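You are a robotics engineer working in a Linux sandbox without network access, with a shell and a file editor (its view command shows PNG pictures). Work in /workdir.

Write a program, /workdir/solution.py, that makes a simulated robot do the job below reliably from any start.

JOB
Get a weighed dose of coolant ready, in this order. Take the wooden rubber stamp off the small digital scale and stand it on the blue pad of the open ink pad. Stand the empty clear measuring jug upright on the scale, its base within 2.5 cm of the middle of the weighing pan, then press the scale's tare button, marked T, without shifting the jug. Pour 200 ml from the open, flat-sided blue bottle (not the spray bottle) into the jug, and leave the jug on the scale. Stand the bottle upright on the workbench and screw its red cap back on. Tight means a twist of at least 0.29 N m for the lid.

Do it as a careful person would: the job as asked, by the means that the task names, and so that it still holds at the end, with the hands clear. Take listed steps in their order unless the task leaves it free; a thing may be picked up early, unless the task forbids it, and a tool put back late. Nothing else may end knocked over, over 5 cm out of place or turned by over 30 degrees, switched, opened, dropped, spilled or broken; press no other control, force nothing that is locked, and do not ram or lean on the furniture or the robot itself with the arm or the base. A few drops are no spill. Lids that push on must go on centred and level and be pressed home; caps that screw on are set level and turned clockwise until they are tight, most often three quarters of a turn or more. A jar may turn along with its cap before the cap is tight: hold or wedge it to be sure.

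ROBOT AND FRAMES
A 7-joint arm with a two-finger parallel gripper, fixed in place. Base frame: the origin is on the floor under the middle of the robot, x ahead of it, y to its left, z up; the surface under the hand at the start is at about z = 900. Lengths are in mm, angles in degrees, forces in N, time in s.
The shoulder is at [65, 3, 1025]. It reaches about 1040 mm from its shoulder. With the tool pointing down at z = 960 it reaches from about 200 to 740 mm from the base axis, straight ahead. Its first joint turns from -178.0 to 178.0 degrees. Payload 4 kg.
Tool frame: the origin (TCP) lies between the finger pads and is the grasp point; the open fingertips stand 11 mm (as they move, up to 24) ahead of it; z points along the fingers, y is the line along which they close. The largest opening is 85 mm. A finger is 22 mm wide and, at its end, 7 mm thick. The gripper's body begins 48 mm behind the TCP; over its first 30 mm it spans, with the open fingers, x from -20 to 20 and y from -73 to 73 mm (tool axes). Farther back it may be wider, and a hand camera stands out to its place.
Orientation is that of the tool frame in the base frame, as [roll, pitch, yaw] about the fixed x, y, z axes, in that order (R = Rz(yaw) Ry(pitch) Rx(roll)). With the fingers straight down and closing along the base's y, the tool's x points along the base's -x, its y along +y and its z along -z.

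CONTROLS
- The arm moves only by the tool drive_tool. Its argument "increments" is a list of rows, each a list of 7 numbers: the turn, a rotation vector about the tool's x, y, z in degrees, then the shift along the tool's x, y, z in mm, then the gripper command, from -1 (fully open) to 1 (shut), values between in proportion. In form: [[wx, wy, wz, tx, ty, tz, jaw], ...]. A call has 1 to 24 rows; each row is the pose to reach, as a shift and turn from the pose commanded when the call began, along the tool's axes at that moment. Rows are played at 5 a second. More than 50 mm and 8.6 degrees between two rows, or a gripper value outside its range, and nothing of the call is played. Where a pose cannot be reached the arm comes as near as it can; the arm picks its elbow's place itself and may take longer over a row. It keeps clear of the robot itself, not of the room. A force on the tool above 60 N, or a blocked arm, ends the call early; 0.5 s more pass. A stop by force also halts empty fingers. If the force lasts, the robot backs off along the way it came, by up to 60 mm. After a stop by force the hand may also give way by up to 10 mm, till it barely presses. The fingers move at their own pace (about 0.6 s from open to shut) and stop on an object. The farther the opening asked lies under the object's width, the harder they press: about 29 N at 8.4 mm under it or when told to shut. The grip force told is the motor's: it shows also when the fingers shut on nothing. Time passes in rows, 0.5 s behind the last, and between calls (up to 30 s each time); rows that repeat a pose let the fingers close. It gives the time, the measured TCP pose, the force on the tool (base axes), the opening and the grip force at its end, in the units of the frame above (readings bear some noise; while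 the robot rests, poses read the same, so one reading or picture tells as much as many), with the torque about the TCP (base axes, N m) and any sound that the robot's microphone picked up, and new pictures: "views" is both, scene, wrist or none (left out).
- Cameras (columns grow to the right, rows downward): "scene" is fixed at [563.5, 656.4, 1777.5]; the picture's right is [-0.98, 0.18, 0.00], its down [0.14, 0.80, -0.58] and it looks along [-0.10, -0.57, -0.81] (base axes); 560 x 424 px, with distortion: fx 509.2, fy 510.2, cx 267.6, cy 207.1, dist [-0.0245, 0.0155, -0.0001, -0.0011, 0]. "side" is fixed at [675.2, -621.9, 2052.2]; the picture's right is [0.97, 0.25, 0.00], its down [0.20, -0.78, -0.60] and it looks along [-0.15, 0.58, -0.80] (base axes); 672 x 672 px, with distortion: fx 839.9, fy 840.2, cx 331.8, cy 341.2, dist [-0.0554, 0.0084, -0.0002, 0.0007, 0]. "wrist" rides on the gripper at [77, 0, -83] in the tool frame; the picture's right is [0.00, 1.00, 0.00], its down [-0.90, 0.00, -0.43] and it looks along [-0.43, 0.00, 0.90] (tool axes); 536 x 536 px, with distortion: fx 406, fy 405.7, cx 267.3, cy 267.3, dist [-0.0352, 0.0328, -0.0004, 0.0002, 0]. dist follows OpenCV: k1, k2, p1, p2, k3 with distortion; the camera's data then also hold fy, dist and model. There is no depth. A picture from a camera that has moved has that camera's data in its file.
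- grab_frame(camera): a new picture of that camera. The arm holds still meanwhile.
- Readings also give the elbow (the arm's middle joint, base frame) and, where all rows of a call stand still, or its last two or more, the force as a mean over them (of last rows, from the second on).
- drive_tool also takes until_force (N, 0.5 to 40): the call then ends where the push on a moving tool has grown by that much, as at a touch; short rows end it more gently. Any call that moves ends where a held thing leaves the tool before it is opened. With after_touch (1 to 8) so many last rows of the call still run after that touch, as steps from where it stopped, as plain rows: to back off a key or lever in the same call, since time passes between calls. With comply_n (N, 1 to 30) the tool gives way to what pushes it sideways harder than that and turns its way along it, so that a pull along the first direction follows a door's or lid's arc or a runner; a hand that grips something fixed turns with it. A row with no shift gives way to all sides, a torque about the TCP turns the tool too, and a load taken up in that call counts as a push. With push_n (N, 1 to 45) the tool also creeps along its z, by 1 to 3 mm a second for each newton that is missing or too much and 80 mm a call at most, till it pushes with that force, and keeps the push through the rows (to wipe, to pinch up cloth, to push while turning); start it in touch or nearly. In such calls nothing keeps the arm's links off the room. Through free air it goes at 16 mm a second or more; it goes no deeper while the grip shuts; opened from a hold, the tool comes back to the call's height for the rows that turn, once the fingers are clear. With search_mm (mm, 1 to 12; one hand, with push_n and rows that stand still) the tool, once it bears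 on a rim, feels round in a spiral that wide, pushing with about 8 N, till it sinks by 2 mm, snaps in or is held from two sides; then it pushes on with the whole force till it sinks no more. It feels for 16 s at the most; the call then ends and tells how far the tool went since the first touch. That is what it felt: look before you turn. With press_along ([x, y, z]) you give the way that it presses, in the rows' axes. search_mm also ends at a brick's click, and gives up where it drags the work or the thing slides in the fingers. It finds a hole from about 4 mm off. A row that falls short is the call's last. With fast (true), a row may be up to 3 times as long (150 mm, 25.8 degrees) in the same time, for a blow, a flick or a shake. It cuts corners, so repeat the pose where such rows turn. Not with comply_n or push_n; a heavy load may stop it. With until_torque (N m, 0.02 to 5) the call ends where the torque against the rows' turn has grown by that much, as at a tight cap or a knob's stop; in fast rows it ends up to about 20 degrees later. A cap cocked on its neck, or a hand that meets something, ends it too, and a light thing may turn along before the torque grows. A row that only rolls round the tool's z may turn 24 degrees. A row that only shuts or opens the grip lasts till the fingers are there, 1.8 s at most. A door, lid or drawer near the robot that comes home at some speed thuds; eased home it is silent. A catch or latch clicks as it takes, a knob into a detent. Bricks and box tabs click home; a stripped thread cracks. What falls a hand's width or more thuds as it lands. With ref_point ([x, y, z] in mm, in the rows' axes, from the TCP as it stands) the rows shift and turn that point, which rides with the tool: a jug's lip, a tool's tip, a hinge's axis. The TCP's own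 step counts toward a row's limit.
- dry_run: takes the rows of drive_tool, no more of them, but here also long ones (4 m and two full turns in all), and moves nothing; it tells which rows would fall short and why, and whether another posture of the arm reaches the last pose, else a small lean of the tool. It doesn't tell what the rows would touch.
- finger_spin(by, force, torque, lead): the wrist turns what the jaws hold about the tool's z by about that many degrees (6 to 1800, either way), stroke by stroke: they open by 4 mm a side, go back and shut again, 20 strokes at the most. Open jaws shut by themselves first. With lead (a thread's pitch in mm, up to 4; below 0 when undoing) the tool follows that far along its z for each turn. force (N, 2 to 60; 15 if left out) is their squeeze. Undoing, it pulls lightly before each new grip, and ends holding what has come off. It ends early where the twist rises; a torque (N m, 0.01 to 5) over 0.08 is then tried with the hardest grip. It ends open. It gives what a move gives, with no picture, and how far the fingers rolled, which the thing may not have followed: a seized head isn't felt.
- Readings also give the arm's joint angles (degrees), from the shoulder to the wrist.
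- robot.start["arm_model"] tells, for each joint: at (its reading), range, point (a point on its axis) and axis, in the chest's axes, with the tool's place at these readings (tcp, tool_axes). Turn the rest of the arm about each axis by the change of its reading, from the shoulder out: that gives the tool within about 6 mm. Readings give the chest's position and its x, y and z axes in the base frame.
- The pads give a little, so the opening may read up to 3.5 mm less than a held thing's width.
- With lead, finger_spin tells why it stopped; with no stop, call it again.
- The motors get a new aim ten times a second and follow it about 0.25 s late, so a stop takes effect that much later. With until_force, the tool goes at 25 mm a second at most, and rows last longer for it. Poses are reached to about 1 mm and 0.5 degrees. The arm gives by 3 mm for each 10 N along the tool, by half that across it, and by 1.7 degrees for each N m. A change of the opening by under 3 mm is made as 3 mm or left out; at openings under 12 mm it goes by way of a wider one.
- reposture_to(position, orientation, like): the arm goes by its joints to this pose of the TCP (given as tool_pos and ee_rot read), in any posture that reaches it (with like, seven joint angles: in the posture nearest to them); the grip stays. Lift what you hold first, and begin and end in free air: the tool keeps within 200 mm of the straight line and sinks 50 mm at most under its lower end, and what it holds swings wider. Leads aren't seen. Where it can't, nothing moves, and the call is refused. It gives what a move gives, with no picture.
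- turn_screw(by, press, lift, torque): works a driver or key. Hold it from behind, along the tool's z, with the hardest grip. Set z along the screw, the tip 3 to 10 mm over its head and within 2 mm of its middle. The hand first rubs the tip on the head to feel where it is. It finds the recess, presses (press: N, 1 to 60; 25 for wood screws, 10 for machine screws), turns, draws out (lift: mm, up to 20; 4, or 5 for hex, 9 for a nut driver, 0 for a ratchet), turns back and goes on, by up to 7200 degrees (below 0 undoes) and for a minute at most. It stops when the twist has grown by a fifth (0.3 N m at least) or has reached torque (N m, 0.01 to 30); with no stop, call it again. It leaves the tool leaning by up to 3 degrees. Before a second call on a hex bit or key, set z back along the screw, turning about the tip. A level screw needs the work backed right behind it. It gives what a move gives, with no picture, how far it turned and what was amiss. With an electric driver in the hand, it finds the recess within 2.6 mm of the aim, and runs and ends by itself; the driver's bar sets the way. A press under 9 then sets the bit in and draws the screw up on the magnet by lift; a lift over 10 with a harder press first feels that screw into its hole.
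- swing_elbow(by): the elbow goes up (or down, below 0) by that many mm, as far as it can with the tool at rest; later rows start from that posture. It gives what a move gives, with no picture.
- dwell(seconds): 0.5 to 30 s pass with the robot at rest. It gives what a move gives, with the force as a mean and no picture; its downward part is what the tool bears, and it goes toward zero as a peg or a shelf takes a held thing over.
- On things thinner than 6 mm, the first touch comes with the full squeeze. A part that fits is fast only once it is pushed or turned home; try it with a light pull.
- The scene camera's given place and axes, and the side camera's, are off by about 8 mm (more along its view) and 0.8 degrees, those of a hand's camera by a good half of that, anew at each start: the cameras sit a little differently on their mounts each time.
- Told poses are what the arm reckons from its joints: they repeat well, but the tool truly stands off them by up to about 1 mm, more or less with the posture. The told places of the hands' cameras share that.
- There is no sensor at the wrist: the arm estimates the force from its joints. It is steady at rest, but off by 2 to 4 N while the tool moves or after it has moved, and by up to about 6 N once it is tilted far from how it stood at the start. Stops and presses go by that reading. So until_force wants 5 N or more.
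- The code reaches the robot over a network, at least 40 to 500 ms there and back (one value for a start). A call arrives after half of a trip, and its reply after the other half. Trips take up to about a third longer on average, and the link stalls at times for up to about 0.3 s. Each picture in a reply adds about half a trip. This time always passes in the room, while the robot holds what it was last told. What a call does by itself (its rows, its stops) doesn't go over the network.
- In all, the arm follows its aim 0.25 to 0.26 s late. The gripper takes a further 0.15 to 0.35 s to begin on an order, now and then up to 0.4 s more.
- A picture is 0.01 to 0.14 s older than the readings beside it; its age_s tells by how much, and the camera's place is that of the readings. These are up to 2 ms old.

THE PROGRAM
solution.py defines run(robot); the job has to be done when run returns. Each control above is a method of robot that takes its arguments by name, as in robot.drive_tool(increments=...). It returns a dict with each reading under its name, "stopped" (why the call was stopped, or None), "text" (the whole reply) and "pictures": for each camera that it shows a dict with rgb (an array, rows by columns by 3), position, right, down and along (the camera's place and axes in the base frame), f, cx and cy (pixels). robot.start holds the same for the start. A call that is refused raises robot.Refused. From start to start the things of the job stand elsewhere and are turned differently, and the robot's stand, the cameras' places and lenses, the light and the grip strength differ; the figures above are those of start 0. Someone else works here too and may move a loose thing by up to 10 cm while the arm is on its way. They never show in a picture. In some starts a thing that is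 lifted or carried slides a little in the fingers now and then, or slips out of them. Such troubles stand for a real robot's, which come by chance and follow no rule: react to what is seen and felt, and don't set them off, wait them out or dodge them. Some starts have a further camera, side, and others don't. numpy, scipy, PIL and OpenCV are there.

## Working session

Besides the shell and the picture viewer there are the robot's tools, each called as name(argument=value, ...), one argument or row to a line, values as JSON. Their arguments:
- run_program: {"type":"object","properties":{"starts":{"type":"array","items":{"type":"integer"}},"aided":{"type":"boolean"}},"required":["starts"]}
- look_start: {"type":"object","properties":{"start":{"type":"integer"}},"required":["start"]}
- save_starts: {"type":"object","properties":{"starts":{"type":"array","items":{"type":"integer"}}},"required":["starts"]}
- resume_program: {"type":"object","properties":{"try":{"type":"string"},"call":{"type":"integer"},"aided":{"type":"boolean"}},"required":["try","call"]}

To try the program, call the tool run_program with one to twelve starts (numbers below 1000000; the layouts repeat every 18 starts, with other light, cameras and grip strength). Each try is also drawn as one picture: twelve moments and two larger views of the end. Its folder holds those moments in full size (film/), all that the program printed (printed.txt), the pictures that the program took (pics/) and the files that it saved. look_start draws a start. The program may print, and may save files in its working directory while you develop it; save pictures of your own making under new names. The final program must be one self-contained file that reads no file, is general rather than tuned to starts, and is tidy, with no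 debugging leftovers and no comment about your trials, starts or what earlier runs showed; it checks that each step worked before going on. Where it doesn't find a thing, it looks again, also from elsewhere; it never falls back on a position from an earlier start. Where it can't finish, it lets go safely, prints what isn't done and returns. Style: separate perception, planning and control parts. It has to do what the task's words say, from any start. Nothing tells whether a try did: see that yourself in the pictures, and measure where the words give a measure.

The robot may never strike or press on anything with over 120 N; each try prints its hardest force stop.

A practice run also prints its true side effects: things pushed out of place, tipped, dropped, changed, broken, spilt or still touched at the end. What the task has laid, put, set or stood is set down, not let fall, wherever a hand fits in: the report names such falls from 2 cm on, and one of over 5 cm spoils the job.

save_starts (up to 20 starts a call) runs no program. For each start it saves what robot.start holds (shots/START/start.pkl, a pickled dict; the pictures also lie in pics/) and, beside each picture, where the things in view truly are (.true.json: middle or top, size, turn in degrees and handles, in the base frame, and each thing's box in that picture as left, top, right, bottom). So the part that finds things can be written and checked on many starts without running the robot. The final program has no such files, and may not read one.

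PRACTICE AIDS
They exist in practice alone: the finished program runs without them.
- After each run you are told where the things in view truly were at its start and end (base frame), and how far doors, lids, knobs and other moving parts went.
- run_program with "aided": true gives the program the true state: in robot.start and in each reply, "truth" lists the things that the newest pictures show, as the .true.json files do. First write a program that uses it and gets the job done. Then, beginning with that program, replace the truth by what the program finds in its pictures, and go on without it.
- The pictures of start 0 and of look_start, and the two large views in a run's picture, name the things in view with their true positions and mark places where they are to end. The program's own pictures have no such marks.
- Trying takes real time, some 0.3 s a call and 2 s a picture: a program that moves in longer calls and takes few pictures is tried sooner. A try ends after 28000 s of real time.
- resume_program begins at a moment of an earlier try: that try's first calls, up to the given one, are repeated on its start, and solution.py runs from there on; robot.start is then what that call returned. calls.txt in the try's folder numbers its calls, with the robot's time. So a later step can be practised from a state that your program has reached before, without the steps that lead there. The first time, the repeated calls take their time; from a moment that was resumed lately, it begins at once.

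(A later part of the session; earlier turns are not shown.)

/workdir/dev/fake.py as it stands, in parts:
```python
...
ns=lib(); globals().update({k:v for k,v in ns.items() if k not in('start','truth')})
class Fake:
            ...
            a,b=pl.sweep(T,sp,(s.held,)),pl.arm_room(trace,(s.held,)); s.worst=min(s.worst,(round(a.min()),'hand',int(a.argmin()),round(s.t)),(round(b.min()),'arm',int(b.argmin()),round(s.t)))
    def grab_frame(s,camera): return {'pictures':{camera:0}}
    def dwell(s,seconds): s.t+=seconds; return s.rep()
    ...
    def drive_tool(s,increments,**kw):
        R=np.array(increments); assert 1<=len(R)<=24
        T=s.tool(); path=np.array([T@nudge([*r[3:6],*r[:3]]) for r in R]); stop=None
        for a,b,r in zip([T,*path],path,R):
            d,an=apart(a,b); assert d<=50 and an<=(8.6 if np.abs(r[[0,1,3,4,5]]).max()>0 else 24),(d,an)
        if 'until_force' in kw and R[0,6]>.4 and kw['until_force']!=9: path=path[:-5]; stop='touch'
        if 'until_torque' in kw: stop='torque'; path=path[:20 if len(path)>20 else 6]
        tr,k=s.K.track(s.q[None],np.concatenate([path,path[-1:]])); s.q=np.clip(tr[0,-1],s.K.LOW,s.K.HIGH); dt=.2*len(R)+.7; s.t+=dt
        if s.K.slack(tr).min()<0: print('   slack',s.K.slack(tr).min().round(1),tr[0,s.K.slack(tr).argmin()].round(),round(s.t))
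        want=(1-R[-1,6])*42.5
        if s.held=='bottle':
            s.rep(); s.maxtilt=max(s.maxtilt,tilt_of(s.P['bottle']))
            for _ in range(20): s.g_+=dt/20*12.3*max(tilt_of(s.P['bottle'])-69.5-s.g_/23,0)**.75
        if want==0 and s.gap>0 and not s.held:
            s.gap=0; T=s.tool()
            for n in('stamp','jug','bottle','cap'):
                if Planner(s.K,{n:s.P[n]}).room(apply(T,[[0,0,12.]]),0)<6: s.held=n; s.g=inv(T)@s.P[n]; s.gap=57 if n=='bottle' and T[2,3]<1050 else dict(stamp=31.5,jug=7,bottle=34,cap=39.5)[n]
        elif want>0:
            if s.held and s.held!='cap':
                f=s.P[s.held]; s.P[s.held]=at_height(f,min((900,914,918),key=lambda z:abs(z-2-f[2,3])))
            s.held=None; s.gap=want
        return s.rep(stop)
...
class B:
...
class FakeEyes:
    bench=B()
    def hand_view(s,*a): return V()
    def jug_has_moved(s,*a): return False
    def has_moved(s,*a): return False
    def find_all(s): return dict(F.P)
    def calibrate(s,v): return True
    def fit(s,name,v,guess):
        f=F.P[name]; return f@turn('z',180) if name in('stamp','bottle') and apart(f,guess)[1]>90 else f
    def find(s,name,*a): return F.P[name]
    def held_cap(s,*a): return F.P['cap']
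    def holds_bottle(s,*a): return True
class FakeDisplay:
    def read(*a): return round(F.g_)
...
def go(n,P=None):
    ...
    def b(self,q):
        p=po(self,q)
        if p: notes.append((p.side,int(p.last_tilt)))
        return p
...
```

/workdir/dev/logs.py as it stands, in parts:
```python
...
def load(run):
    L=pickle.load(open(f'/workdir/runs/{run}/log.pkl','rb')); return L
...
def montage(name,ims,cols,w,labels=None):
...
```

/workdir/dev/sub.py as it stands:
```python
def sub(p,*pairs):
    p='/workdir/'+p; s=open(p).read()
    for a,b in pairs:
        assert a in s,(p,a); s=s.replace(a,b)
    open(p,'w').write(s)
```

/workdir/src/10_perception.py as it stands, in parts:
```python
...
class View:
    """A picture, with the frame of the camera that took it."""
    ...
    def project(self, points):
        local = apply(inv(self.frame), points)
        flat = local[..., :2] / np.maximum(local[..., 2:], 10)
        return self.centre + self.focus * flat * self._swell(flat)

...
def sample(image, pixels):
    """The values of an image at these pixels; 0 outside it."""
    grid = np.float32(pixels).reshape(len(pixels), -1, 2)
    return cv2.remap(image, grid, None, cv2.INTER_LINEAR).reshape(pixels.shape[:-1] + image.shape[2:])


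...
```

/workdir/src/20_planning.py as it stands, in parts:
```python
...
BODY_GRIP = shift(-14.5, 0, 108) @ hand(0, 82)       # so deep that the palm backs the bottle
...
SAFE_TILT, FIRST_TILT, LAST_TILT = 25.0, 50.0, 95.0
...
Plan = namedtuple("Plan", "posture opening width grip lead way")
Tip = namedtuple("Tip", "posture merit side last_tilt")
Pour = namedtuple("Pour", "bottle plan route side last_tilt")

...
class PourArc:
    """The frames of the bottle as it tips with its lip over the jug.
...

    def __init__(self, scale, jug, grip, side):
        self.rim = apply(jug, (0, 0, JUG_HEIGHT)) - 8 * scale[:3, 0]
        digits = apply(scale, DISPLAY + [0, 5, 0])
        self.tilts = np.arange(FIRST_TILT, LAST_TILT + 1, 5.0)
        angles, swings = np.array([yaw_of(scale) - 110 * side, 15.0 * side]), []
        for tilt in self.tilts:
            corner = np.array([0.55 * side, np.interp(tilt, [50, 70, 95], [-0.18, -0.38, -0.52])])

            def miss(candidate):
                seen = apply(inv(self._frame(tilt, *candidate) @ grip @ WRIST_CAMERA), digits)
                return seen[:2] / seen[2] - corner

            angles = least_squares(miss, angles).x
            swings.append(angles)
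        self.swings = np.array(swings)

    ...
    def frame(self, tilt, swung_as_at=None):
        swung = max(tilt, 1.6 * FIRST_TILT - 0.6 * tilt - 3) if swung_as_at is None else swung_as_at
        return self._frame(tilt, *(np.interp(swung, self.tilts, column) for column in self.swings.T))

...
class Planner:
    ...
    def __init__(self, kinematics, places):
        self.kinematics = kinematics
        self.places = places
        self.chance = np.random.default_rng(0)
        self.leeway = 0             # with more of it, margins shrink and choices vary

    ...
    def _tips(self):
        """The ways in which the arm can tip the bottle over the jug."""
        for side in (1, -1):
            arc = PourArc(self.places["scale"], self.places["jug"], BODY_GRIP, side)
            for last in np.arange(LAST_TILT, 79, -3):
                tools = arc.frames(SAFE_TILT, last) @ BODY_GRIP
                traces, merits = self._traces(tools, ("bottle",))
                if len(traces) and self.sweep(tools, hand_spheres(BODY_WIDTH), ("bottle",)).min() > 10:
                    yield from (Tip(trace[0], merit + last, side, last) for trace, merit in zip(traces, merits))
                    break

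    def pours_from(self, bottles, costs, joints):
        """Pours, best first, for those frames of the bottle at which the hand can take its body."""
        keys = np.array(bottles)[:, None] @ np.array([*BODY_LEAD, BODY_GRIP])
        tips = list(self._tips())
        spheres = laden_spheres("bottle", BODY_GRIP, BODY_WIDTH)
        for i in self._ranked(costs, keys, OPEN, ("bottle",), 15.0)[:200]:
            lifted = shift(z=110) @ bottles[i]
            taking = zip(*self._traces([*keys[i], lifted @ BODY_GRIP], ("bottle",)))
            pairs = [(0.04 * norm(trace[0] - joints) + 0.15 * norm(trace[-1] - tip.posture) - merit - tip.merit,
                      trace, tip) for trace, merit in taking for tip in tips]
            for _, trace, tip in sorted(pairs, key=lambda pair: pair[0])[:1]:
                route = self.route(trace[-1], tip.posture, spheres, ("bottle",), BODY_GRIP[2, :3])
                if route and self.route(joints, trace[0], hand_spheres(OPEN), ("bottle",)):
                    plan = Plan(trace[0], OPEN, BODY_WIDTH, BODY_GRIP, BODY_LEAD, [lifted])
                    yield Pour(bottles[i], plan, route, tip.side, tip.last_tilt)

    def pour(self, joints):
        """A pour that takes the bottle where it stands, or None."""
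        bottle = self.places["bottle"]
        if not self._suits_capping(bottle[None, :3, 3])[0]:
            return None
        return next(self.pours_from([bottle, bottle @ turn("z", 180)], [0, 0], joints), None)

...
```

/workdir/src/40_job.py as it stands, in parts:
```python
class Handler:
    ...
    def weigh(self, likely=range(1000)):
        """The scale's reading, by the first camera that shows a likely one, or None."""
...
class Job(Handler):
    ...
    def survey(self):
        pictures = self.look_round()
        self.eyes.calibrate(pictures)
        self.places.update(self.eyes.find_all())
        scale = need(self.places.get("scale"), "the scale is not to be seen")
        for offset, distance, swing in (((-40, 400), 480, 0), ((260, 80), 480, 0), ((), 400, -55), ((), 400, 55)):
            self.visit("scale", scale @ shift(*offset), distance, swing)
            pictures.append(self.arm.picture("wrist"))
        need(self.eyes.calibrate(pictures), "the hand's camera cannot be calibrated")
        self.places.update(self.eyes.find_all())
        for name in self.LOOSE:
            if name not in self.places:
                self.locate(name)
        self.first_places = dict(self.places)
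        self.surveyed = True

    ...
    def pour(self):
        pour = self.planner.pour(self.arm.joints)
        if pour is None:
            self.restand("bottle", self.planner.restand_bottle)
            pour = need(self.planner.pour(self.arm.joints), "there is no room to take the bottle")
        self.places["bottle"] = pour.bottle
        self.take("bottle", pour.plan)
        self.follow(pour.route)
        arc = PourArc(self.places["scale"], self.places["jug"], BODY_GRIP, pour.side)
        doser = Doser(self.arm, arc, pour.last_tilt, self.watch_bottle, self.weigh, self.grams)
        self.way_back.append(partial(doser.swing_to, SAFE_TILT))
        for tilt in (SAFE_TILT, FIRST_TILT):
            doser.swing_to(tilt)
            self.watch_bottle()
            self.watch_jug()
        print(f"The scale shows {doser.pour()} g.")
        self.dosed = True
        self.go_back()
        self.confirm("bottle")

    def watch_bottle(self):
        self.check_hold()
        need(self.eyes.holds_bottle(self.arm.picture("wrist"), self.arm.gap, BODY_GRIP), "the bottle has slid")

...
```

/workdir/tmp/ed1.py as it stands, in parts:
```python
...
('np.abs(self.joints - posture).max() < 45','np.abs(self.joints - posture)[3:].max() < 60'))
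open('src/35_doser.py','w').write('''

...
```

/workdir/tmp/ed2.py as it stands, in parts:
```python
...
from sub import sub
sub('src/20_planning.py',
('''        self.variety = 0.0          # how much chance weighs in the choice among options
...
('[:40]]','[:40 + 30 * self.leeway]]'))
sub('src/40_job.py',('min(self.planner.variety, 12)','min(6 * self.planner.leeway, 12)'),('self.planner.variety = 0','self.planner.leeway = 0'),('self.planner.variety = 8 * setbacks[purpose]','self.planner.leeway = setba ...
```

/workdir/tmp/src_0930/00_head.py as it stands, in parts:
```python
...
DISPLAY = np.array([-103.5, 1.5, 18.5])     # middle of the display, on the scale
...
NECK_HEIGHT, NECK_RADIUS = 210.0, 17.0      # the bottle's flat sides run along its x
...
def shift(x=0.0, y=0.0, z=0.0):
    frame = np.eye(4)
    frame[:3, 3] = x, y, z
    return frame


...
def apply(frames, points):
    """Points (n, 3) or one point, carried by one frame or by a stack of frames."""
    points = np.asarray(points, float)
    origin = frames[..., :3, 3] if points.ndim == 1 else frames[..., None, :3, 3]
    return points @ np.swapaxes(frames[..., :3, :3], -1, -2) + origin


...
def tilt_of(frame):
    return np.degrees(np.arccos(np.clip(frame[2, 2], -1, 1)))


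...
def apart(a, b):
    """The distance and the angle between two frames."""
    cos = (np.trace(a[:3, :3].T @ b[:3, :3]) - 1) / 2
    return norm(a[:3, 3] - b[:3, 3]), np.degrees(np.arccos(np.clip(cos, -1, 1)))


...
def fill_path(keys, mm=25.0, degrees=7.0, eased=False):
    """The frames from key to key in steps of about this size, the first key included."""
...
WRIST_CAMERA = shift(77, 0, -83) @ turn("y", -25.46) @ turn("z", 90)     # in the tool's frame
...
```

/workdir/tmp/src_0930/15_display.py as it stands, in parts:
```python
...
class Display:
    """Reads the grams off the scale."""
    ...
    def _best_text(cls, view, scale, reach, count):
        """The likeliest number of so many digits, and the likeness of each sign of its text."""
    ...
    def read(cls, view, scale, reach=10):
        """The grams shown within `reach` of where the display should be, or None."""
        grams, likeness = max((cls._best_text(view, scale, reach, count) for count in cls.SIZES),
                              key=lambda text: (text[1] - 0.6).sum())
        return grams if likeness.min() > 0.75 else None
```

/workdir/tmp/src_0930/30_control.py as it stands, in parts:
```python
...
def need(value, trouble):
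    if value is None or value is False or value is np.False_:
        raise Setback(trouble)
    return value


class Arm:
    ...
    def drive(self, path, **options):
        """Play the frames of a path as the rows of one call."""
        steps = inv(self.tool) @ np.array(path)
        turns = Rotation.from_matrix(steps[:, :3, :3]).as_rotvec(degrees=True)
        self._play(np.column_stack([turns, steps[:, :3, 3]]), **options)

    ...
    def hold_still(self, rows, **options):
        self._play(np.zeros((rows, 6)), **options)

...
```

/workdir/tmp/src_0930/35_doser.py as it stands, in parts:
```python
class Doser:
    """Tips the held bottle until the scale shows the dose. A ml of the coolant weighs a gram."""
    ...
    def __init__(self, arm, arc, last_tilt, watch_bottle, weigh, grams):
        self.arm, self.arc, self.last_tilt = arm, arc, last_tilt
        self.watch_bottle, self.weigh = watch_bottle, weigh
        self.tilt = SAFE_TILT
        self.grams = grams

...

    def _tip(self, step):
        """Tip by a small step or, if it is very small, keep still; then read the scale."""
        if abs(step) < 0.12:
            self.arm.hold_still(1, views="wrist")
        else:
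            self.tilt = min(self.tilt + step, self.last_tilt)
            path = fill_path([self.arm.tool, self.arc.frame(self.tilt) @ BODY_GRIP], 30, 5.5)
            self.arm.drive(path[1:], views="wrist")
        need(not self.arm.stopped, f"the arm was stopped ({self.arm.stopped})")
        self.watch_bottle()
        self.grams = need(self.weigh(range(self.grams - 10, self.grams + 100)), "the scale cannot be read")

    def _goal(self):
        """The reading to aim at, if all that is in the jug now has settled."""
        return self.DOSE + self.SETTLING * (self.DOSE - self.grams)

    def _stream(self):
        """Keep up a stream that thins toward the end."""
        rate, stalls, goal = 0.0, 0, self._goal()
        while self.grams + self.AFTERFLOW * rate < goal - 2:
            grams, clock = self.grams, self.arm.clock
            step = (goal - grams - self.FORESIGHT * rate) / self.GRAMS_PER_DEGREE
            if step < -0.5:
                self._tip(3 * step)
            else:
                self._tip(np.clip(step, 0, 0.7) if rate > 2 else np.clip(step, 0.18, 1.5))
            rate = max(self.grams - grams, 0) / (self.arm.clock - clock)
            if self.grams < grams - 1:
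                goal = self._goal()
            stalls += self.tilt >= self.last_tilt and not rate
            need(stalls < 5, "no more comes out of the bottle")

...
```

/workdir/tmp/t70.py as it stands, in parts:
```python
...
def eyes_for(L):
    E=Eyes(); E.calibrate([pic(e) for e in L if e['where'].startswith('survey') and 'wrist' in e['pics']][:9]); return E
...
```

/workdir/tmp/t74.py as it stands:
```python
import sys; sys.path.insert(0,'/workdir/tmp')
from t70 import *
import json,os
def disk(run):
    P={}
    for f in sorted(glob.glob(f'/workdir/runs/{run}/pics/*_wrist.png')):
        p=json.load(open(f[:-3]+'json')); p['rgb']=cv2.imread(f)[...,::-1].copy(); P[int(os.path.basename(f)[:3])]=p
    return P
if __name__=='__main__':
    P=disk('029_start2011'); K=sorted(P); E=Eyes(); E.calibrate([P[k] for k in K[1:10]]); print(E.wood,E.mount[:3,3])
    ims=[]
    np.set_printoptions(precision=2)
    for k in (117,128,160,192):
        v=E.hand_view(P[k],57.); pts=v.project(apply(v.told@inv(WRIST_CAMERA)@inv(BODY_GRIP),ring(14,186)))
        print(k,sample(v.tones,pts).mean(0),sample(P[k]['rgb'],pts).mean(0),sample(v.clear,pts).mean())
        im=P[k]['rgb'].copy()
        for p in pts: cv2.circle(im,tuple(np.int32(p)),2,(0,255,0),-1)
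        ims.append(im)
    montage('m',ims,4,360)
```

```bash
cd /workdir && cat > tmp/t78.py <<'E'
import sys; sys.path.insert(0,'/workdir/tmp')
from t74 import *
import re
np.set_printoptions(precision=2)
D=[]
for run in sorted(glob.glob('/workdir/runs/019_*')+glob.glob('/workdir/runs/02[08]_*')):
    run=run.split('/')[-1]; L=load(run)
    I=[i for i,e in enumerate(L) if 'wrist' in e['pics'] and e['name']=='drive_tool' and e['where'].startswith('pour')]
    if not I: continue
    E=eyes_for(L)
    for i in I: D.append(dict(run=run,i=i,pic=pic(L[i]),mount=E.mount,wood=E.wood,scale=L[i]['places']['scale'],clock=L[i]['rep']['clock']))
pickle.dump(D,open('/workdir/tmp/pours.pkl','wb')); print(len(D))
E
python tmp/t78.py; cat > tmp/t79.py <<'E'
import sys; sys.path.insert(0,'/workdir/tmp')
from t74 import *
np.set_printoptions(precision=2)
D=pickle.load(open('/workdir/tmp/pours.pkl','rb'))
def view(d):
    v=View(d['pic']); v.frame=v.told@d['mount']; v.tones-=d['wood']; return v
def crop(d):
    v=view(d); down,right=(np.arange(-h,h,.4) for h in (18,40))
    spots=DISPLAY-np.stack(np.meshgrid(down,right,[0],indexing='ij'),-1)[:,:,0]
    return sample(d['pic']['rgb'],v.project(apply(d['scale'],spots)))
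if __name__=='__main__':
    R=[]
    for d in D:
        v=view(d); g,l=max((Display._best_text(v,d['scale'],10,c) for c in Display.SIZES),key=lambda t:(t[1]-.6).sum()); R.append((l.min(),g,l,d))
    pickle.dump([(r[1],r[2]) for r in R],open('/workdir/tmp/pours_read.pkl','wb'))
    runs=sorted({d['run'] for d in D}); print(np.sort([min(r[0] for r in R if r[3]['run']==k) for k in runs]))
    W=[r for r in R if r[0]<.8][:30]
    montage('m',[crop(r[3]) for r in W],6,200,[f"{r[3]['run'][2:].replace('start','')} {r[1]} {r[0]:.2f}" for r in W])
E
python tmp/t79.py
```

```text
1599
[0.17 0.45 0.72 0.73 0.81 0.81 0.81 0.85 0.86 0.86 0.86 0.86 0.87 0.87 0.87 0.88 0.88 0.88 0.88 0.88 0.89 0.89 0.89 0.89 0.89 0.89 0.89 0.9  0.9  0.9  0.91 0.91 0.92 0.92 0.92]
```

View /workdir/tmp/m.png

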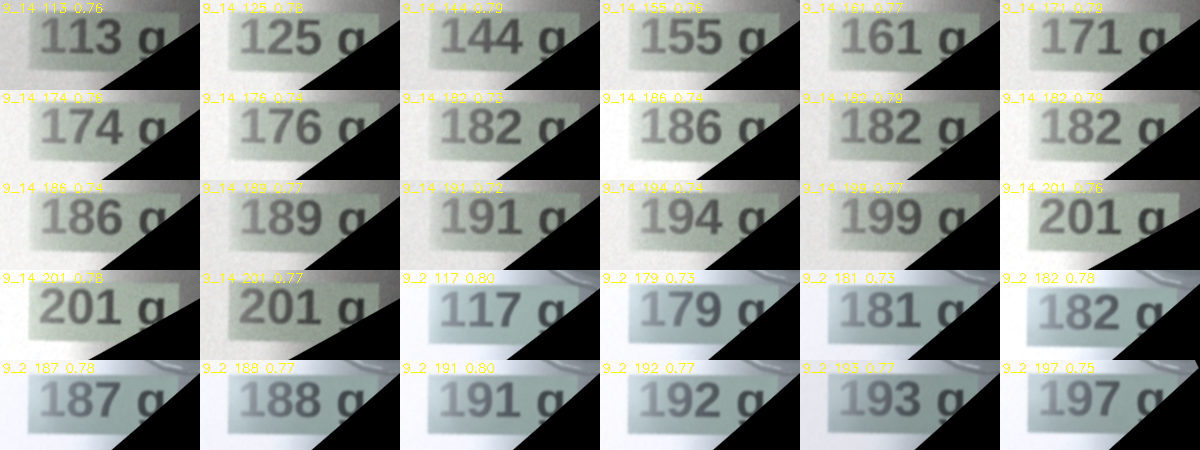

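```bash
cd /workdir && cat > tmp/t80.py <<'E'
import sys; sys.path.insert(0,'/workdir/tmp')
from t79 import *
R=pickle.load(open('/workdir/tmp/pours_read.pkl','rb'))
W=[(d,g,l) for d,(g,l) in zip(D,R) if l[:-1].min()<.86 or (d['run'][-2:]in('53','61') and l.min()<.8)]
print(len(W))
for d,g,l in W[:24]: print(d['run'],d['i'],g,l)
montage('m',[crop(d) for d,g,l in W[:24]],6,200,[f"{d['run'][2:].replace('start','')} {g}" for d,g,l in W[:24]])
E
python tmp/t80.py
```

```text
12
028_start50 161 202 [0.81 0.98 0.98 0.94]
028_start53 159 145 [0.77 0.95 0.97 0.9 ]
028_start53 160 157 [0.77 0.97 0.98 0.89]
028_start53 161 165 [0.85 0.97 0.96 0.93]
028_start53 162 171 [0.71 0.97 0.99 0.9 ]
028_start53 164 174 [0.84 0.96 0.96 0.92]
028_start53 166 179 [0.17 0.95 0.98 0.89]
028_start53 168 189 [0.57 0.95 0.97 0.91]
028_start53 170 197 [0.17 0.94 0.97 0.91]
028_start53 172 202 [0.52 0.97 0.98 0.91]
028_start61 127 2 [0.98 0.45]
028_start61 133 74 [0.95 0.85 0.85]
```

View /workdir/tmp/m.png

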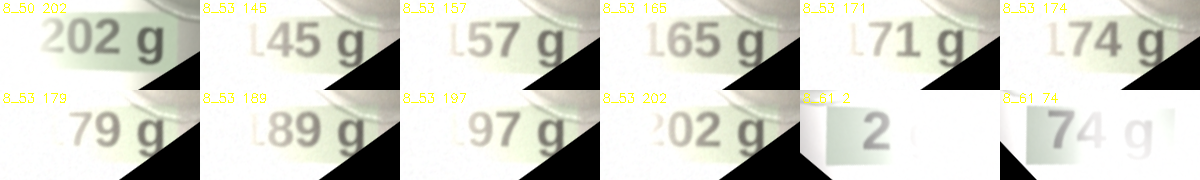

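```bash
cd /workdir && python - <<'E'
import sys; sys.path.insert(0,'dev')
from sub import sub
sub('src/15_display.py',("return grams if likeness.min() > 0.75 else None","return grams if likeness[:-1].min() > 0.75 and likeness[-1] > 0.65 else None"))
sub('src/20_planning.py',
('''Tip = namedtuple("Tip", "posture merit side last_tilt")
Pour = namedtuple("Pour", "bottle plan route side last_tilt")''','''Tip = namedtuple("Tip", "posture merit arc last_tilt")
Pour = namedtuple("Pour", "bottle plan route arc last_tilt")'''),
("def __init__(self, scale, jug, grip, side):","def __init__(self, scale, jug, camera, side):"),
("0.55 * side","0.53 * side"),
("@ grip @ WRIST_CAMERA), digits)","@ BODY_GRIP @ camera), digits)"),
("""        self.places = places
        self.chance""","""        self.places = places
        self.camera = WRIST_CAMERA
        self.chance"""),
('PourArc(self.places["scale"], self.places["jug"], BODY_GRIP, side)','PourArc(self.places["scale"], self.places["jug"], self.camera, side)'),
("merit + last, side, last)","merit + last, arc, last)"),("tip.side, tip.last_tilt","tip.arc, tip.last_tilt"))
sub('src/40_job.py',
("""        arc = PourArc(self.places["scale"], self.places["jug"], BODY_GRIP, pour.side)
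        doser = Doser(self.arm, arc, pour""","""        doser = Doser(self.arm, pour.arc, pour"""),
("""cannot be calibrated")
""","""cannot be calibrated")
        self.planner.camera = WRIST_CAMERA @ self.eyes.mount
"""))
s=open('src/35_doser.py').read()
a=s.index("    def _tip(self, step):"); b=s.index("    def _goal(self):")
s=s[:a]+'''    def _read_at(self, tilt):
        """Bring the bottle to a tilt, gently if that is forward, and read the scale."""
        if tilt == self.tilt:
            self.arm.hold_still(1, views="wrist")
        else:
            path = fill_path([self.arm.tool, self.arc.frame(tilt) @ BODY_GRIP], 30, 3 if tilt > self.tilt else 5.5)
            self.tilt = tilt
            self.arm.drive(path[1:], views="wrist")
        need(not self.arm.stopped, f"the arm was stopped ({self.arm.stopped})")
        self.watch_bottle()
        return self.weigh(range(self.grams - 10, self.grams + 100))

    def _tip(self, step):
        """Tip by a step, unless it is very small, and weigh: from farther back if glare hides the digits."""
        if abs(step) >= 0.12:
            self.aim = min(self.aim + step, self.last_tilt)
        readings = map(self._read_at, np.arange(self.aim, FIRST_TILT - 6, -5))
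        self.grams = need(next((grams for grams in readings if grams is not None), None), "the scale cannot be read")

'''+s[b:]
s=s.replace("        self.tilt = SAFE_TILT\n","        self.tilt, self.aim = SAFE_TILT, FIRST_TILT\n")
open('src/35_doser.py','w').write(s)
sub('dev/fake.py',("notes.append((p.side,int(p.last_tilt)))","notes.append((int(p.arc.swings[4,1]),int(p.last_tilt)))"),("    bench=B()\n","    bench=B(); mount=np.eye(4)\n"))
E
cat > tmp/t81.py <<'E'
import sys; sys.path.insert(0,'/workdir/tmp')
from t70 import *
for side in (1,-1):
    A=PourArc(shift(z=900),shift(z=918),WRIST_CAMERA,side); print(A.swings.T)
    print([round(apart(A.frame(t),A.frame(t+1.5))[1],1) for t in range(50,90,5)])
    lip=(NECK_RADIUS,0,NECK_HEIGHT)
    for back in (10,20,30):
        P=fill_path([A.frame(78-back)@BODY_GRIP,A.frame(78)@BODY_GRIP],30,3)@inv(BODY_GRIP)
        print(back,len(P),np.array([norm(apply(f,lip)-apply(A.frame(tilt_of(f)),lip)) for f in P]))
E
python tmp/t81.py;  (timeout 560 python dev/fake.py 0 1 2 3 4 5 6 7 8 > tmp/fa.txt 2>&1 & timeout 560 python dev/fake.py 9 10 11 12 13 14 15 16 17 > tmp/fb.txt 2>&1; wait); cat tmp/fa.txt tmp/fb.txt | grep -v "scale shows 203" | cut -c1-110
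```

```text
[[-105.4  -99.   -93.2  -88.3  -83.5  -75.5  -67.6  -59.5  -50.7  -39.6]
 [  17.1   15.7   14.7   14.    13.4   13.7   14.4   15.6   17.4   20.5]]
[np.float64(2.3), np.float64(2.2), np.float64(2.1), np.float64(2.0), np.float64(2.8), np.float64(2.9), np.float64(2.9), np.float64(3.1)]
10 7 [0.  0.7 1.2 1.4 1.2 0.8 0. ]
20 12 [0.  1.7 2.8 3.6 4.1 4.3 4.3 4.  3.4 2.6 1.4 0. ]
30 16 [0.  2.2 4.2 5.9 7.4 8.6 9.5 9.6 9.4 8.9 8.2 7.1 5.8 4.2 2.2 0. ]
[[ 97.7  91.2  85.4  80.5  75.7  67.8  59.8  51.7  42.9  31.8]
 [-17.1 -15.7 -14.7 -14.  -13.4 -13.7 -14.4 -15.6 -17.4 -20.5]]
[np.float64(2.3), np.float64(2.2), np.float64(2.1), np.float64(2.0), np.float64(2.8), np.float64(2.9), np.float64(2.9), np.float64(3.1)]
10 7 [0.  0.7 1.2 1.4 1.2 0.8 0. ]
20 12 [0.  1.7 2.8 3.6 4.1 4.3 4.3 4.  3.4 2.6 1.4 0. ]
30 16 [0.  2.2 4.2 5.9 7.4 8.6 9.5 9.6 9.4 8.9 8.2 7.1 5.8 4.2 2.2 0. ]
== 0 time 333 worst (23, 'hand', 0, 211) ['restand bottle', (13, 95)] {'bottle': 110, 'cap': 296} 0 cpu 2
== 1 time 340 worst (23, 'hand', 0, 217) ['restand bottle', (13, 95)] {'bottle': 110, 'cap': 301} 0 cpu 1
== 2 time 309 worst (23, 'hand', 0, 186) [(13, 95)] {'bottle': 110, 'cap': 300} 0 cpu 2
== 3 time 345 worst (24, 'hand', 0, 215) ['restand bottle', (-13, 95)] {'bottle': 296, 'cap': 302} 0 cpu 4
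== 4 time 338 worst (23, 'hand', 0, 208) ['restand bottle', (13, 89)] {'bottle': 249, 'cap': 304} 0 cpu 1
== 5 time 344 worst (23, 'hand', 0, 218) ['restand bottle', (13, 86)] {'bottle': 207, 'cap': 300} 0 cpu 4
== 6 time 344 worst (23, 'hand', 0, 212) ['restand bottle', (13, 89)] {'bottle': 228, 'cap': 302} 0 cpu 1
== 7 time 342 worst (17, 'arm', 27, 32) ['restand bottle', (-13, 95)] {'bottle': 232, 'cap': 299} 0 cpu 6
== 8 time 342 worst (23, 'hand', 0, 207) ['restand bottle', (13, 89)] {'bottle': 229, 'cap': 518} 0 cpu 3
== 9 time 323 worst (23, 'arm', 0, 0) ['restand bottle', (13, 95)] {'bottle': 110, 'cap': 297} 0 cpu 3
== 10 time 341 worst (19, 'arm', 0, 236) ['restand bottle', (13, 95)] {'bottle': 110, 'cap': 302} 0 cpu 7
== 11 time 342 worst (23, 'hand', 0, 211) ['restand bottle', (13, 89)] {'bottle': 212, 'cap': 301} 0 cpu 3
== 12 time 364 worst (21, 'arm', 29, 179) ['restand bottle', (13, 95)] {'bottle': 246, 'cap': 298} 0 cpu 6
== 13 time 342 worst (23, 'hand', 0, 219) ['restand bottle', (13, 95)] {'bottle': 121, 'cap': 299} 0 cpu 4
== 14 time 342 worst (23, 'hand', 0, 213) ['restand bottle', (13, 89)] {'bottle': 190, 'cap': 303} 0 cpu 2
== 15 time 333 worst (23, 'hand', 0, 207) ['restand bottle', (13, 92)] {'bottle': 182, 'cap': 352} 0 cpu 4
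== 16 time 328 worst (23, 'hand', 0, 208) ['restand bottle', (13, 95)] {'bottle': 110, 'cap': 294} 0 cpu 2
== 17 time 351 worst (23, 'hand', 0, 218) ['restand bottle', (13, 92)] {'bottle': 219, 'cap': 298} 0 cpu 4
```

```bash
cd /workdir && python - <<'E'
import sys,pickle,numpy as np; sys.path.insert(0,'dev')
from sub import sub
sub('src/35_doser.py',("30, 3 if tilt","30, 3.5 if tilt"),("stalls += self.tilt >=","stalls += self.aim >="),("range(self.grams - 10, self.grams + 100)","range(round(0.85 * self.grams) - 8, self.grams + 100)"))
D=pickle.load(open('tmp/pours.pkl','rb')); R=pickle.load(open('tmp/pours_read.pkl','rb'))
X=sorted((b[0]-a[0],a[0]) for a,b,c,d in zip(R,R[1:],D,D[1:]) if c['run']==d['run']); print(X[:12],X[-5:],[x for x in X if x[0]<0 and x[1]<150])
E
cat > tmp/t82.py <<'E'
import sys; sys.path.insert(0,'/workdir/dev')
import fake
from fake import *
for lo,hi in ((66,99),(73,99),(71,76),(58,99)):
    class Dp:
        def read(*a): return None if lo<tilt_of(fake.F.P['bottle'])<hi else round(fake.F.g_)
    ns['Display']=Dp; go(2)
E
python tmp/t82.py | cut -c1-60; cat src/35_doser.py | sed -n 1,45p
```

```text
[(-8, 203), (-7, 199), (-6, 188), (-6, 195), (-6, 199), (-6, 204), (-6, 204), (-6, 205), (-6, 207), (-6, 209), (-6, 210), (-6, 213)] [(26, 17), (26, 71), (26, 123), (28, 18), (29, 22)] [(-1, 23)]
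Setback: 'int' object is not subscriptable.
Setback: 'int' object is not subscriptable.
Setback: 'int' object is not subscriptable.
Setback: 'int' object is not subscriptable.
Setback: 'int' object is not subscriptable.
Setback: 'int' object is not subscriptable.
Setback: 'int' object is not subscriptable.
Setback: 'int' object is not subscriptable.
Not done: pour the dose and stand the bottle on the bench.
Not done: screw the cap on.
Not done: tighten the cap.
Not done: check the result.
== 2 time 638 worst (19, 'arm', 11, 452) [(13, 95), (13, 95)
Setback: 'int' object is not subscriptable.
Setback: 'int' object is not subscriptable.
Setback: 'int' object is not subscriptable.
Setback: 'int' object is not subscriptable.
Setback: 'int' object is not subscriptable.
Setback: 'int' object is not subscriptable.
Setback: 'int' object is not subscriptable.
Setback: 'int' object is not subscriptable.
Not done: pour the dose and stand the bottle on the bench.
Not done: screw the cap on.
Not done: tighten the cap.
Not done: check the result.
== 2 time 679 worst (19, 'arm', 11, 478) [(13, 95), (13, 95)
Setback: 'int' object is not subscriptable.
Setback: 'int' object is not subscriptable.
Setback: 'int' object is not subscriptable.
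Setback: 'int' object is not subscriptable.
Setback: 'int' object is not subscriptable.
Setback: 'int' object is not subscriptable.
Setback: 'int' object is not subscriptable.
Setback: 'int' object is not subscriptable.
Not done: pour the dose and stand the bottle on the bench.
Not done: screw the cap on.
Not done: tighten the cap.
Not done: check the result.
== 2 time 671 worst (19, 'arm', 11, 473) [(13, 95), (13, 95)
Setback: 'int' object is not subscriptable.
Setback: 'int' object is not subscriptable.
Setback: 'int' object is not subscriptable.
Setback: 'int' object is not subscriptable.
Setback: 'int' object is not subscriptable.
Setback: 'int' object is not subscriptable.
Setback: 'int' object is not subscriptable.
Setback: 'int' object is not subscriptable.
Not done: pour the dose and stand the bottle on the bench.
Not done: screw the cap on.
Not done: tighten the cap.
Not done: check the result.
== 2 time 597 worst (19, 'arm', 11, 426) [(13, 95), (13, 95)


class Doser:
    """Tips the held bottle until the scale shows the dose. A ml of the coolant weighs a gram."""

    DOSE, SHORTFALL = 200, 5
    GRAMS_PER_DEGREE = 60.0     # well over what a further degree lets out, so that steps stay short
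    FORESIGHT = 4.0             # for how long a stream is counted on to go on by itself
    AFTERFLOW = 0.6             # for how long the reading goes on rising, once the bottle is told back
    SETTLING = 0.025            # the share by which the scale overstates liquid that still moves

    def __init__(self, arm, arc, last_tilt, watch_bottle, weigh, grams):
        self.arm, self.arc, self.last_tilt = arm, arc, last_tilt
        self.watch_bottle, self.weigh = watch_bottle, weigh
        self.tilt, self.aim = SAFE_TILT, FIRST_TILT
        self.grams = grams

    def swing_to(self, tilt):
        frames = self.arc.frames(self.tilt, tilt)[1:]
        self.tilt = max(self.tilt, tilt)
        self.arm.glide(frames @ BODY_GRIP)
        self.tilt = tilt

    def _read_at(self, tilt):
        """Bring the bottle to a tilt, gently if that is forward, and read the scale."""
        if tilt == self.tilt:
            self.arm.hold_still(1, views="wrist")
        else:
            path = fill_path([self.arm.tool, self.arc.frame(tilt) @ BODY_GRIP], 30, 3.5 if tilt > self.tilt else 5.5)
            self.tilt = tilt
            self.arm.drive(path[1:], views="wrist")
        need(not self.arm.stopped, f"the arm was stopped ({self.arm.stopped})")
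        self.watch_bottle()
        return self.weigh(range(round(0.85 * self.grams) - 8, self.grams + 100))

    def _tip(self, step):
        """Tip by a step, unless it is very small, and weigh: from farther back if glare hides the digits."""
        if abs(step) >= 0.12:
            self.aim = min(self.aim + step, self.last_tilt)
        readings = map(self._read_at, np.arange(self.aim, FIRST_TILT - 6, -5))
        self.grams = need(next((grams for grams in readings if grams is not None), None), "the scale cannot be read")

    def _goal(self):
        """The reading to aim at, if all that is in the jug now has settled."""
        return self.DOSE + self.SETTLING * (self.DOSE - self.grams)
```

```bash
cd /workdir && python - <<'E'
import sys; sys.path.insert(0,'dev')
from sub import sub
sub('src/35_doser.py',("range(round(0.85 * self.grams) - 8,","range(round(0.9 * self.grams) - 8,"))
sub('dev/fake.py',("            for _ in range(20): s.g_+=dt/20*12.3*max(tilt_of(s.P['bottle'])-69.5-s.g_/23,0)**.75\n","            for f in [T,*path]+[path[-1]]*3: s.flow(f@s.g,.2)\n"),
("    def grab_frame(s,camera): return","    def flow(s,f,dt): s.g_+=dt*12.3*max(tilt_of(f)-s.onset-s.g_/23,0)**.75\n    onset=69.5; lag=.6\n    def grab_frame(s,camera): s.flow(s.P['bottle'],s.lag); s.t+=s.lag*(s.held=='bottle'); return"))
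E
cat > tmp/t82.py <<'E'
import sys; sys.path.insert(0,'/workdir/dev')
import fake
from fake import *
ns['View']=lambda p:0
for lo,hi in ((99,99),(66,99),(73,99),(71,76),(58,99)):
  for Fake.onset,Fake.lag in ((69.5,.5),(70.2,1.5),(68.7,2.5)):
    class Dp:
        def read(*a): return None if lo<tilt_of(fake.F.P['bottle'])<hi else round(fake.F.g_)
    ns['Display']=Dp; go(2)
E
python tmp/t82.py | cut -c1-22 | paste - - - - - -
```

```text
The scale shows 205 g.	== 2 time 327 worst (2	The scale shows 205 g.	== 2 time 365 worst (2	The scale shows 204 g.	== 2 time 397 worst (2
The scale shows 206 g.	== 2 time 426 worst (2	The scale shows 205 g.	== 2 time 533 worst (2	The scale shows 204 g.	== 2 time 618 worst (2
The scale shows 205 g.	== 2 time 360 worst (2	The scale shows 204 g.	== 2 time 442 worst (2	The scale shows 203 g.	== 2 time 445 worst (2
The scale shows 203 g.	== 2 time 345 worst (2	The scale shows 204 g.	== 2 time 399 worst (2	The scale shows 203 g.	== 2 time 429 worst (2
The scale shows 204 g.	== 2 time 499 worst (2	The scale shows 206 g.	== 2 time 696 worst (2	The scale shows 206 g.	== 2 time 797 worst (2
```

```bash
cd /workdir && ls && wc -l src/*.py && cat dev/build.sh && ls runs | tail -15
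```

```text
dev
pics
runs
shots
solution.py
src
start0
tmp
  161 src/00_head.py
  463 src/10_perception.py
   65 src/15_display.py
  602 src/20_planning.py
  118 src/30_control.py
   73 src/35_doser.py
  440 src/40_job.py
 1922 total
#!/bin/bash
# usage: build.sh [dev parts...]
cd /workdir; cat src/*.py > solution.py
for p in "$@"; do cat dev/$p.py >> solution.py; done
python -m py_compile solution.py && wc -l solution.py; rm -rf __pycache__
028_start59
028_start60
028_start61
029_start2005
029_start2006
029_start2007
029_start2008
029_start2009
029_start2010
029_start2011
029_start2012
029_start2013
029_start2014
029_start2015
029_start2016
```

```bash
cd /workdir && cat src/00_head.py src/35_doser.py
```

```text
"""Weigh out a dose of coolant: clear the scale, tare a jug on it, pour, and cap the bottle.

Lengths are in mm, angles in degrees, forces in N and time in s. A frame is a 4 x 4 matrix.
A thing's frame has its origin in the middle of its foot and its z axis along its height.

The parts of the program:
  geometry    frames and paths
  perception  finds the things in pictures and reads the scale
  planning    the arm's kinematics, clearances, grasps, routes and the pouring poses
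  control     moves the arm, meters the dose and does the steps of the job
"""
import itertools
from collections import Counter, namedtuple
from functools import partial

import cv2
import numpy as np
from numpy.linalg import inv, norm
from scipy.optimize import least_squares
from scipy.spatial.transform import Rotation

# ======================================================================================
# Geometry
# ======================================================================================

UP = np.array([0.0, 0.0, 1.0])
BENCH = 900.0

PAN_HEIGHT = 18.0                           # the scale's origin lies under the middle of its pan
BUTTON = np.array([-104.0, -55.0, 21.0])    # top of the tare button, on the scale
DISPLAY = np.array([-103.5, 1.5, 18.5])     # middle of the display, on the scale
PAD_HEIGHT = 14.0
SUPPORTS = {"scale": ((80, 80), PAN_HEIGHT), "pad": ((55, 36), PAD_HEIGHT)}     # half sizes, height
KNOB_HEIGHT, KNOB_RADIUS = 62.0, 15.7       # the stamp's round knob
JUG_HEIGHT, JUG_RADIUS = 145.0, 60.0
HANDLE_REACH = 94.0                         # the upright bar of the jug's handle, along the jug's x
NECK_HEIGHT, NECK_RADIUS = 210.0, 17.0      # the bottle's flat sides run along its x
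CAP_HEIGHT = 22.0
CAP_SEAT, CAP_HOME = 207.5, 205.0           # the cap's foot: set loosely on the neck, and screwed on
TIGHT = 0.29                                # the twist of a tight cap, in N m
OPEN = 85.0                                 # the hand's widest opening


def unit(vectors):
    return vectors / np.maximum(norm(vectors, axis=-1, keepdims=True), 1e-9)


def shift(x=0.0, y=0.0, z=0.0):
    frame = np.eye(4)
    frame[:3, 3] = x, y, z
    return frame


def turn(axis, degrees):
    i, j = {"x": (1, 2), "y": (2, 0), "z": (0, 1)}[axis]
    cos, sin = np.cos(np.radians(degrees)), np.sin(np.radians(degrees))
    frame = np.eye(4)
    frame[i, i], frame[i, j], frame[j, i], frame[j, j] = cos, -sin, sin, cos
    return frame


def nudge(values):
    """The frame for a shift (three values) and a rotation vector (three more)."""
    frame = shift(*values[:3])
    frame[:3, :3] = cv2.Rodrigues(np.radians(np.asarray(values[3:], float)))[0]
    return frame


def standing(position, yaw):
    return shift(*position) @ turn("z", yaw)


def hand(yaw, lean=0.0):
    """Fingers down with the camera on the side of `yaw`; `lean` swings the fingers that way."""
    return turn("z", yaw) @ turn("y", -lean) @ turn("x", 180)


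def apply(frames, points):
    """Points (n, 3) or one point, carried by one frame or by a stack of frames."""
    points = np.asarray(points, float)
    origin = frames[..., :3, 3] if points.ndim == 1 else frames[..., None, :3, 3]
    return points @ np.swapaxes(frames[..., :3, :3], -1, -2) + origin


def bearing(vector):
    return np.degrees(np.arctan2(vector[1], vector[0]))


def yaw_of(frame):
    return bearing(frame[:, 0])


def tilt_of(frame):
    return np.degrees(np.arccos(np.clip(frame[2, 2], -1, 1)))


def is_toppled(frame):
    return bool(tilt_of(frame) > 45)


def wrap(degrees, period=360.0):
    return (degrees + period / 2) % period - period / 2


def apart(a, b):
    """The distance and the angle between two frames."""
    cos = (np.trace(a[:3, :3].T @ b[:3, :3]) - 1) / 2
    return norm(a[:3, 3] - b[:3, 3]), np.degrees(np.arccos(np.clip(cos, -1, 1)))


def blend(a, b, shares):
    """The frames that lie these shares of the straight way from a to b."""
    shares = np.asarray(shares, float)[:, None]
    twist = Rotation.from_matrix(a[:3, :3].T @ b[:3, :3]).as_rotvec()
    frames = np.tile(np.eye(4), (len(shares), 1, 1))
    frames[:, :3, :3] = a[:3, :3] @ Rotation.from_rotvec(shares * twist).as_matrix()
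    frames[:, :3, 3] = a[:3, 3] + shares * (b[:3, 3] - a[:3, 3])
    return frames


def fill_path(keys, mm=25.0, degrees=7.0, eased=False):
    """The frames from key to key in steps of about this size, the first key included."""
    path = [keys[0][None]]
    for a, b in zip(keys, keys[1:]):
        distance, angle = apart(a, b)
        steps = max(distance / mm, angle / degrees)
        count = max(1, int(np.ceil(max(steps, 2 * np.sqrt(steps)) if eased else steps)))
        shares = np.arange(1, count + 1) / count
        path.append(blend(a, b, shares ** 2 * (3 - 2 * shares) if eased else shares))
    return np.concatenate(path)


def slab(length, width, corner, z, at=(0.0, 0.0), count=28):
    """Points round a level rectangle with rounded corners."""
    angles = (np.arange(count) + 0.5) * 2 * np.pi / count
    way = np.column_stack([np.cos(angles), np.sin(angles)])
    flat = np.sign(way) * (np.array([length, width]) / 2 - corner) + corner * way + at
    return np.column_stack([flat, np.full(count, float(z))])


def ring(radius, z, at=(0.0, 0.0), count=28):
    return slab(2 * radius, 2 * radius, radius, z, at, count)


WRIST_CAMERA = shift(77, 0, -83) @ turn("y", -25.46) @ turn("z", 90)     # in the tool's frame


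def fingertip_reach(opening):
    return np.interp(opening, [0, 40, 60, OPEN], [24, 22, 18, 11])


def finger_parts(opening):
    """Convex parts, in the tool's frame, that enclose the fingers with a little to spare."""
    pad, tip = opening / 2, fingertip_reach(opening)
    sections = [(13, pad - 2.5, pad + 9, tip + 2), (14, pad - 2.5, pad + 15, tip - 38),
                (21, pad - 5, pad + 27, tip - 50), (22, pad / 2 - 4, pad / 2 + 52, -66)]
    corners = [np.array([(x, y, z) for x in (half, -half) for y in (inner, outer)])
               for half, inner, outer, z in sections]
    return [np.vstack(pair) * [1, side, 1] for pair in zip(corners, corners[1:]) for side in (1, -1)]




class Doser:
    """Tips the held bottle until the scale shows the dose. A ml of the coolant weighs a gram."""

    DOSE, SHORTFALL = 200, 5
    GRAMS_PER_DEGREE = 60.0     # well over what a further degree lets out, so that steps stay short
    FORESIGHT = 4.0             # for how long a stream is counted on to go on by itself
    AFTERFLOW = 0.6             # for how long the reading goes on rising, once the bottle is told back
    SETTLING = 0.025            # the share by which the scale overstates liquid that still moves

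    def __init__(self, arm, arc, last_tilt, watch_bottle, weigh, grams):
        self.arm, self.arc, self.last_tilt = arm, arc, last_tilt
        self.watch_bottle, self.weigh = watch_bottle, weigh
        self.tilt, self.aim = SAFE_TILT, FIRST_TILT
        self.grams = grams

    def swing_to(self, tilt):
        frames = self.arc.frames(self.tilt, tilt)[1:]
        self.tilt = max(self.tilt, tilt)
        self.arm.glide(frames @ BODY_GRIP)
        self.tilt = tilt

    def _read_at(self, tilt):
        """Bring the bottle to a tilt, gently if that is forward, and read the scale."""
        if tilt == self.tilt:
            self.arm.hold_still(1, views="wrist")
        else:
            path = fill_path([self.arm.tool, self.arc.frame(tilt) @ BODY_GRIP], 30, 3.5 if tilt > self.tilt else 5.5)
            self.tilt = tilt
            self.arm.drive(path[1:], views="wrist")
        need(not self.arm.stopped, f"the arm was stopped ({self.arm.stopped})")
        self.watch_bottle()
        return self.weigh(range(round(0.9 * self.grams) - 8, self.grams + 100))

    def _tip(self, step):
        """Tip by a step, unless it is very small, and weigh: from farther back if glare hides the digits."""
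        if abs(step) >= 0.12:
            self.aim = min(self.aim + step, self.last_tilt)
        readings = map(self._read_at, np.arange(self.aim, FIRST_TILT - 6, -5))
        self.grams = need(next((grams for grams in readings if grams is not None), None), "the scale cannot be read")

    def _goal(self):
        """The reading to aim at, if all that is in the jug now has settled."""
        return self.DOSE + self.SETTLING * (self.DOSE - self.grams)

    def _stream(self):
        """Keep up a stream that thins toward the end."""
        rate, stalls, goal = 0.0, 0, self._goal()
        while self.grams + self.AFTERFLOW * rate < goal - 2:
            grams, clock = self.grams, self.arm.clock
            step = (goal - grams - self.FORESIGHT * rate) / self.GRAMS_PER_DEGREE
            if step < -0.5:
                self._tip(3 * step)
            else:
                self._tip(np.clip(step, 0, 0.7) if rate > 2 else np.clip(step, 0.18, 1.5))
            rate = max(self.grams - grams, 0) / (self.arm.clock - clock)
            if self.grams < grams - 1:
                goal = self._goal()
            stalls += self.aim >= self.last_tilt and not rate
            need(stalls < 5, "no more comes out of the bottle")

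    def pour(self):
        """Pour, let the reading settle, and top up if need be."""
        for _ in range(4):
            self._tip(0)
            self._stream()
            for step in (-5, -5, 0, 0):
                self._tip(step)
            if self.grams >= self.DOSE - self.SHORTFALL:
                return self.grams
            self._tip(9)
        raise Setback("the dose is still short")
```

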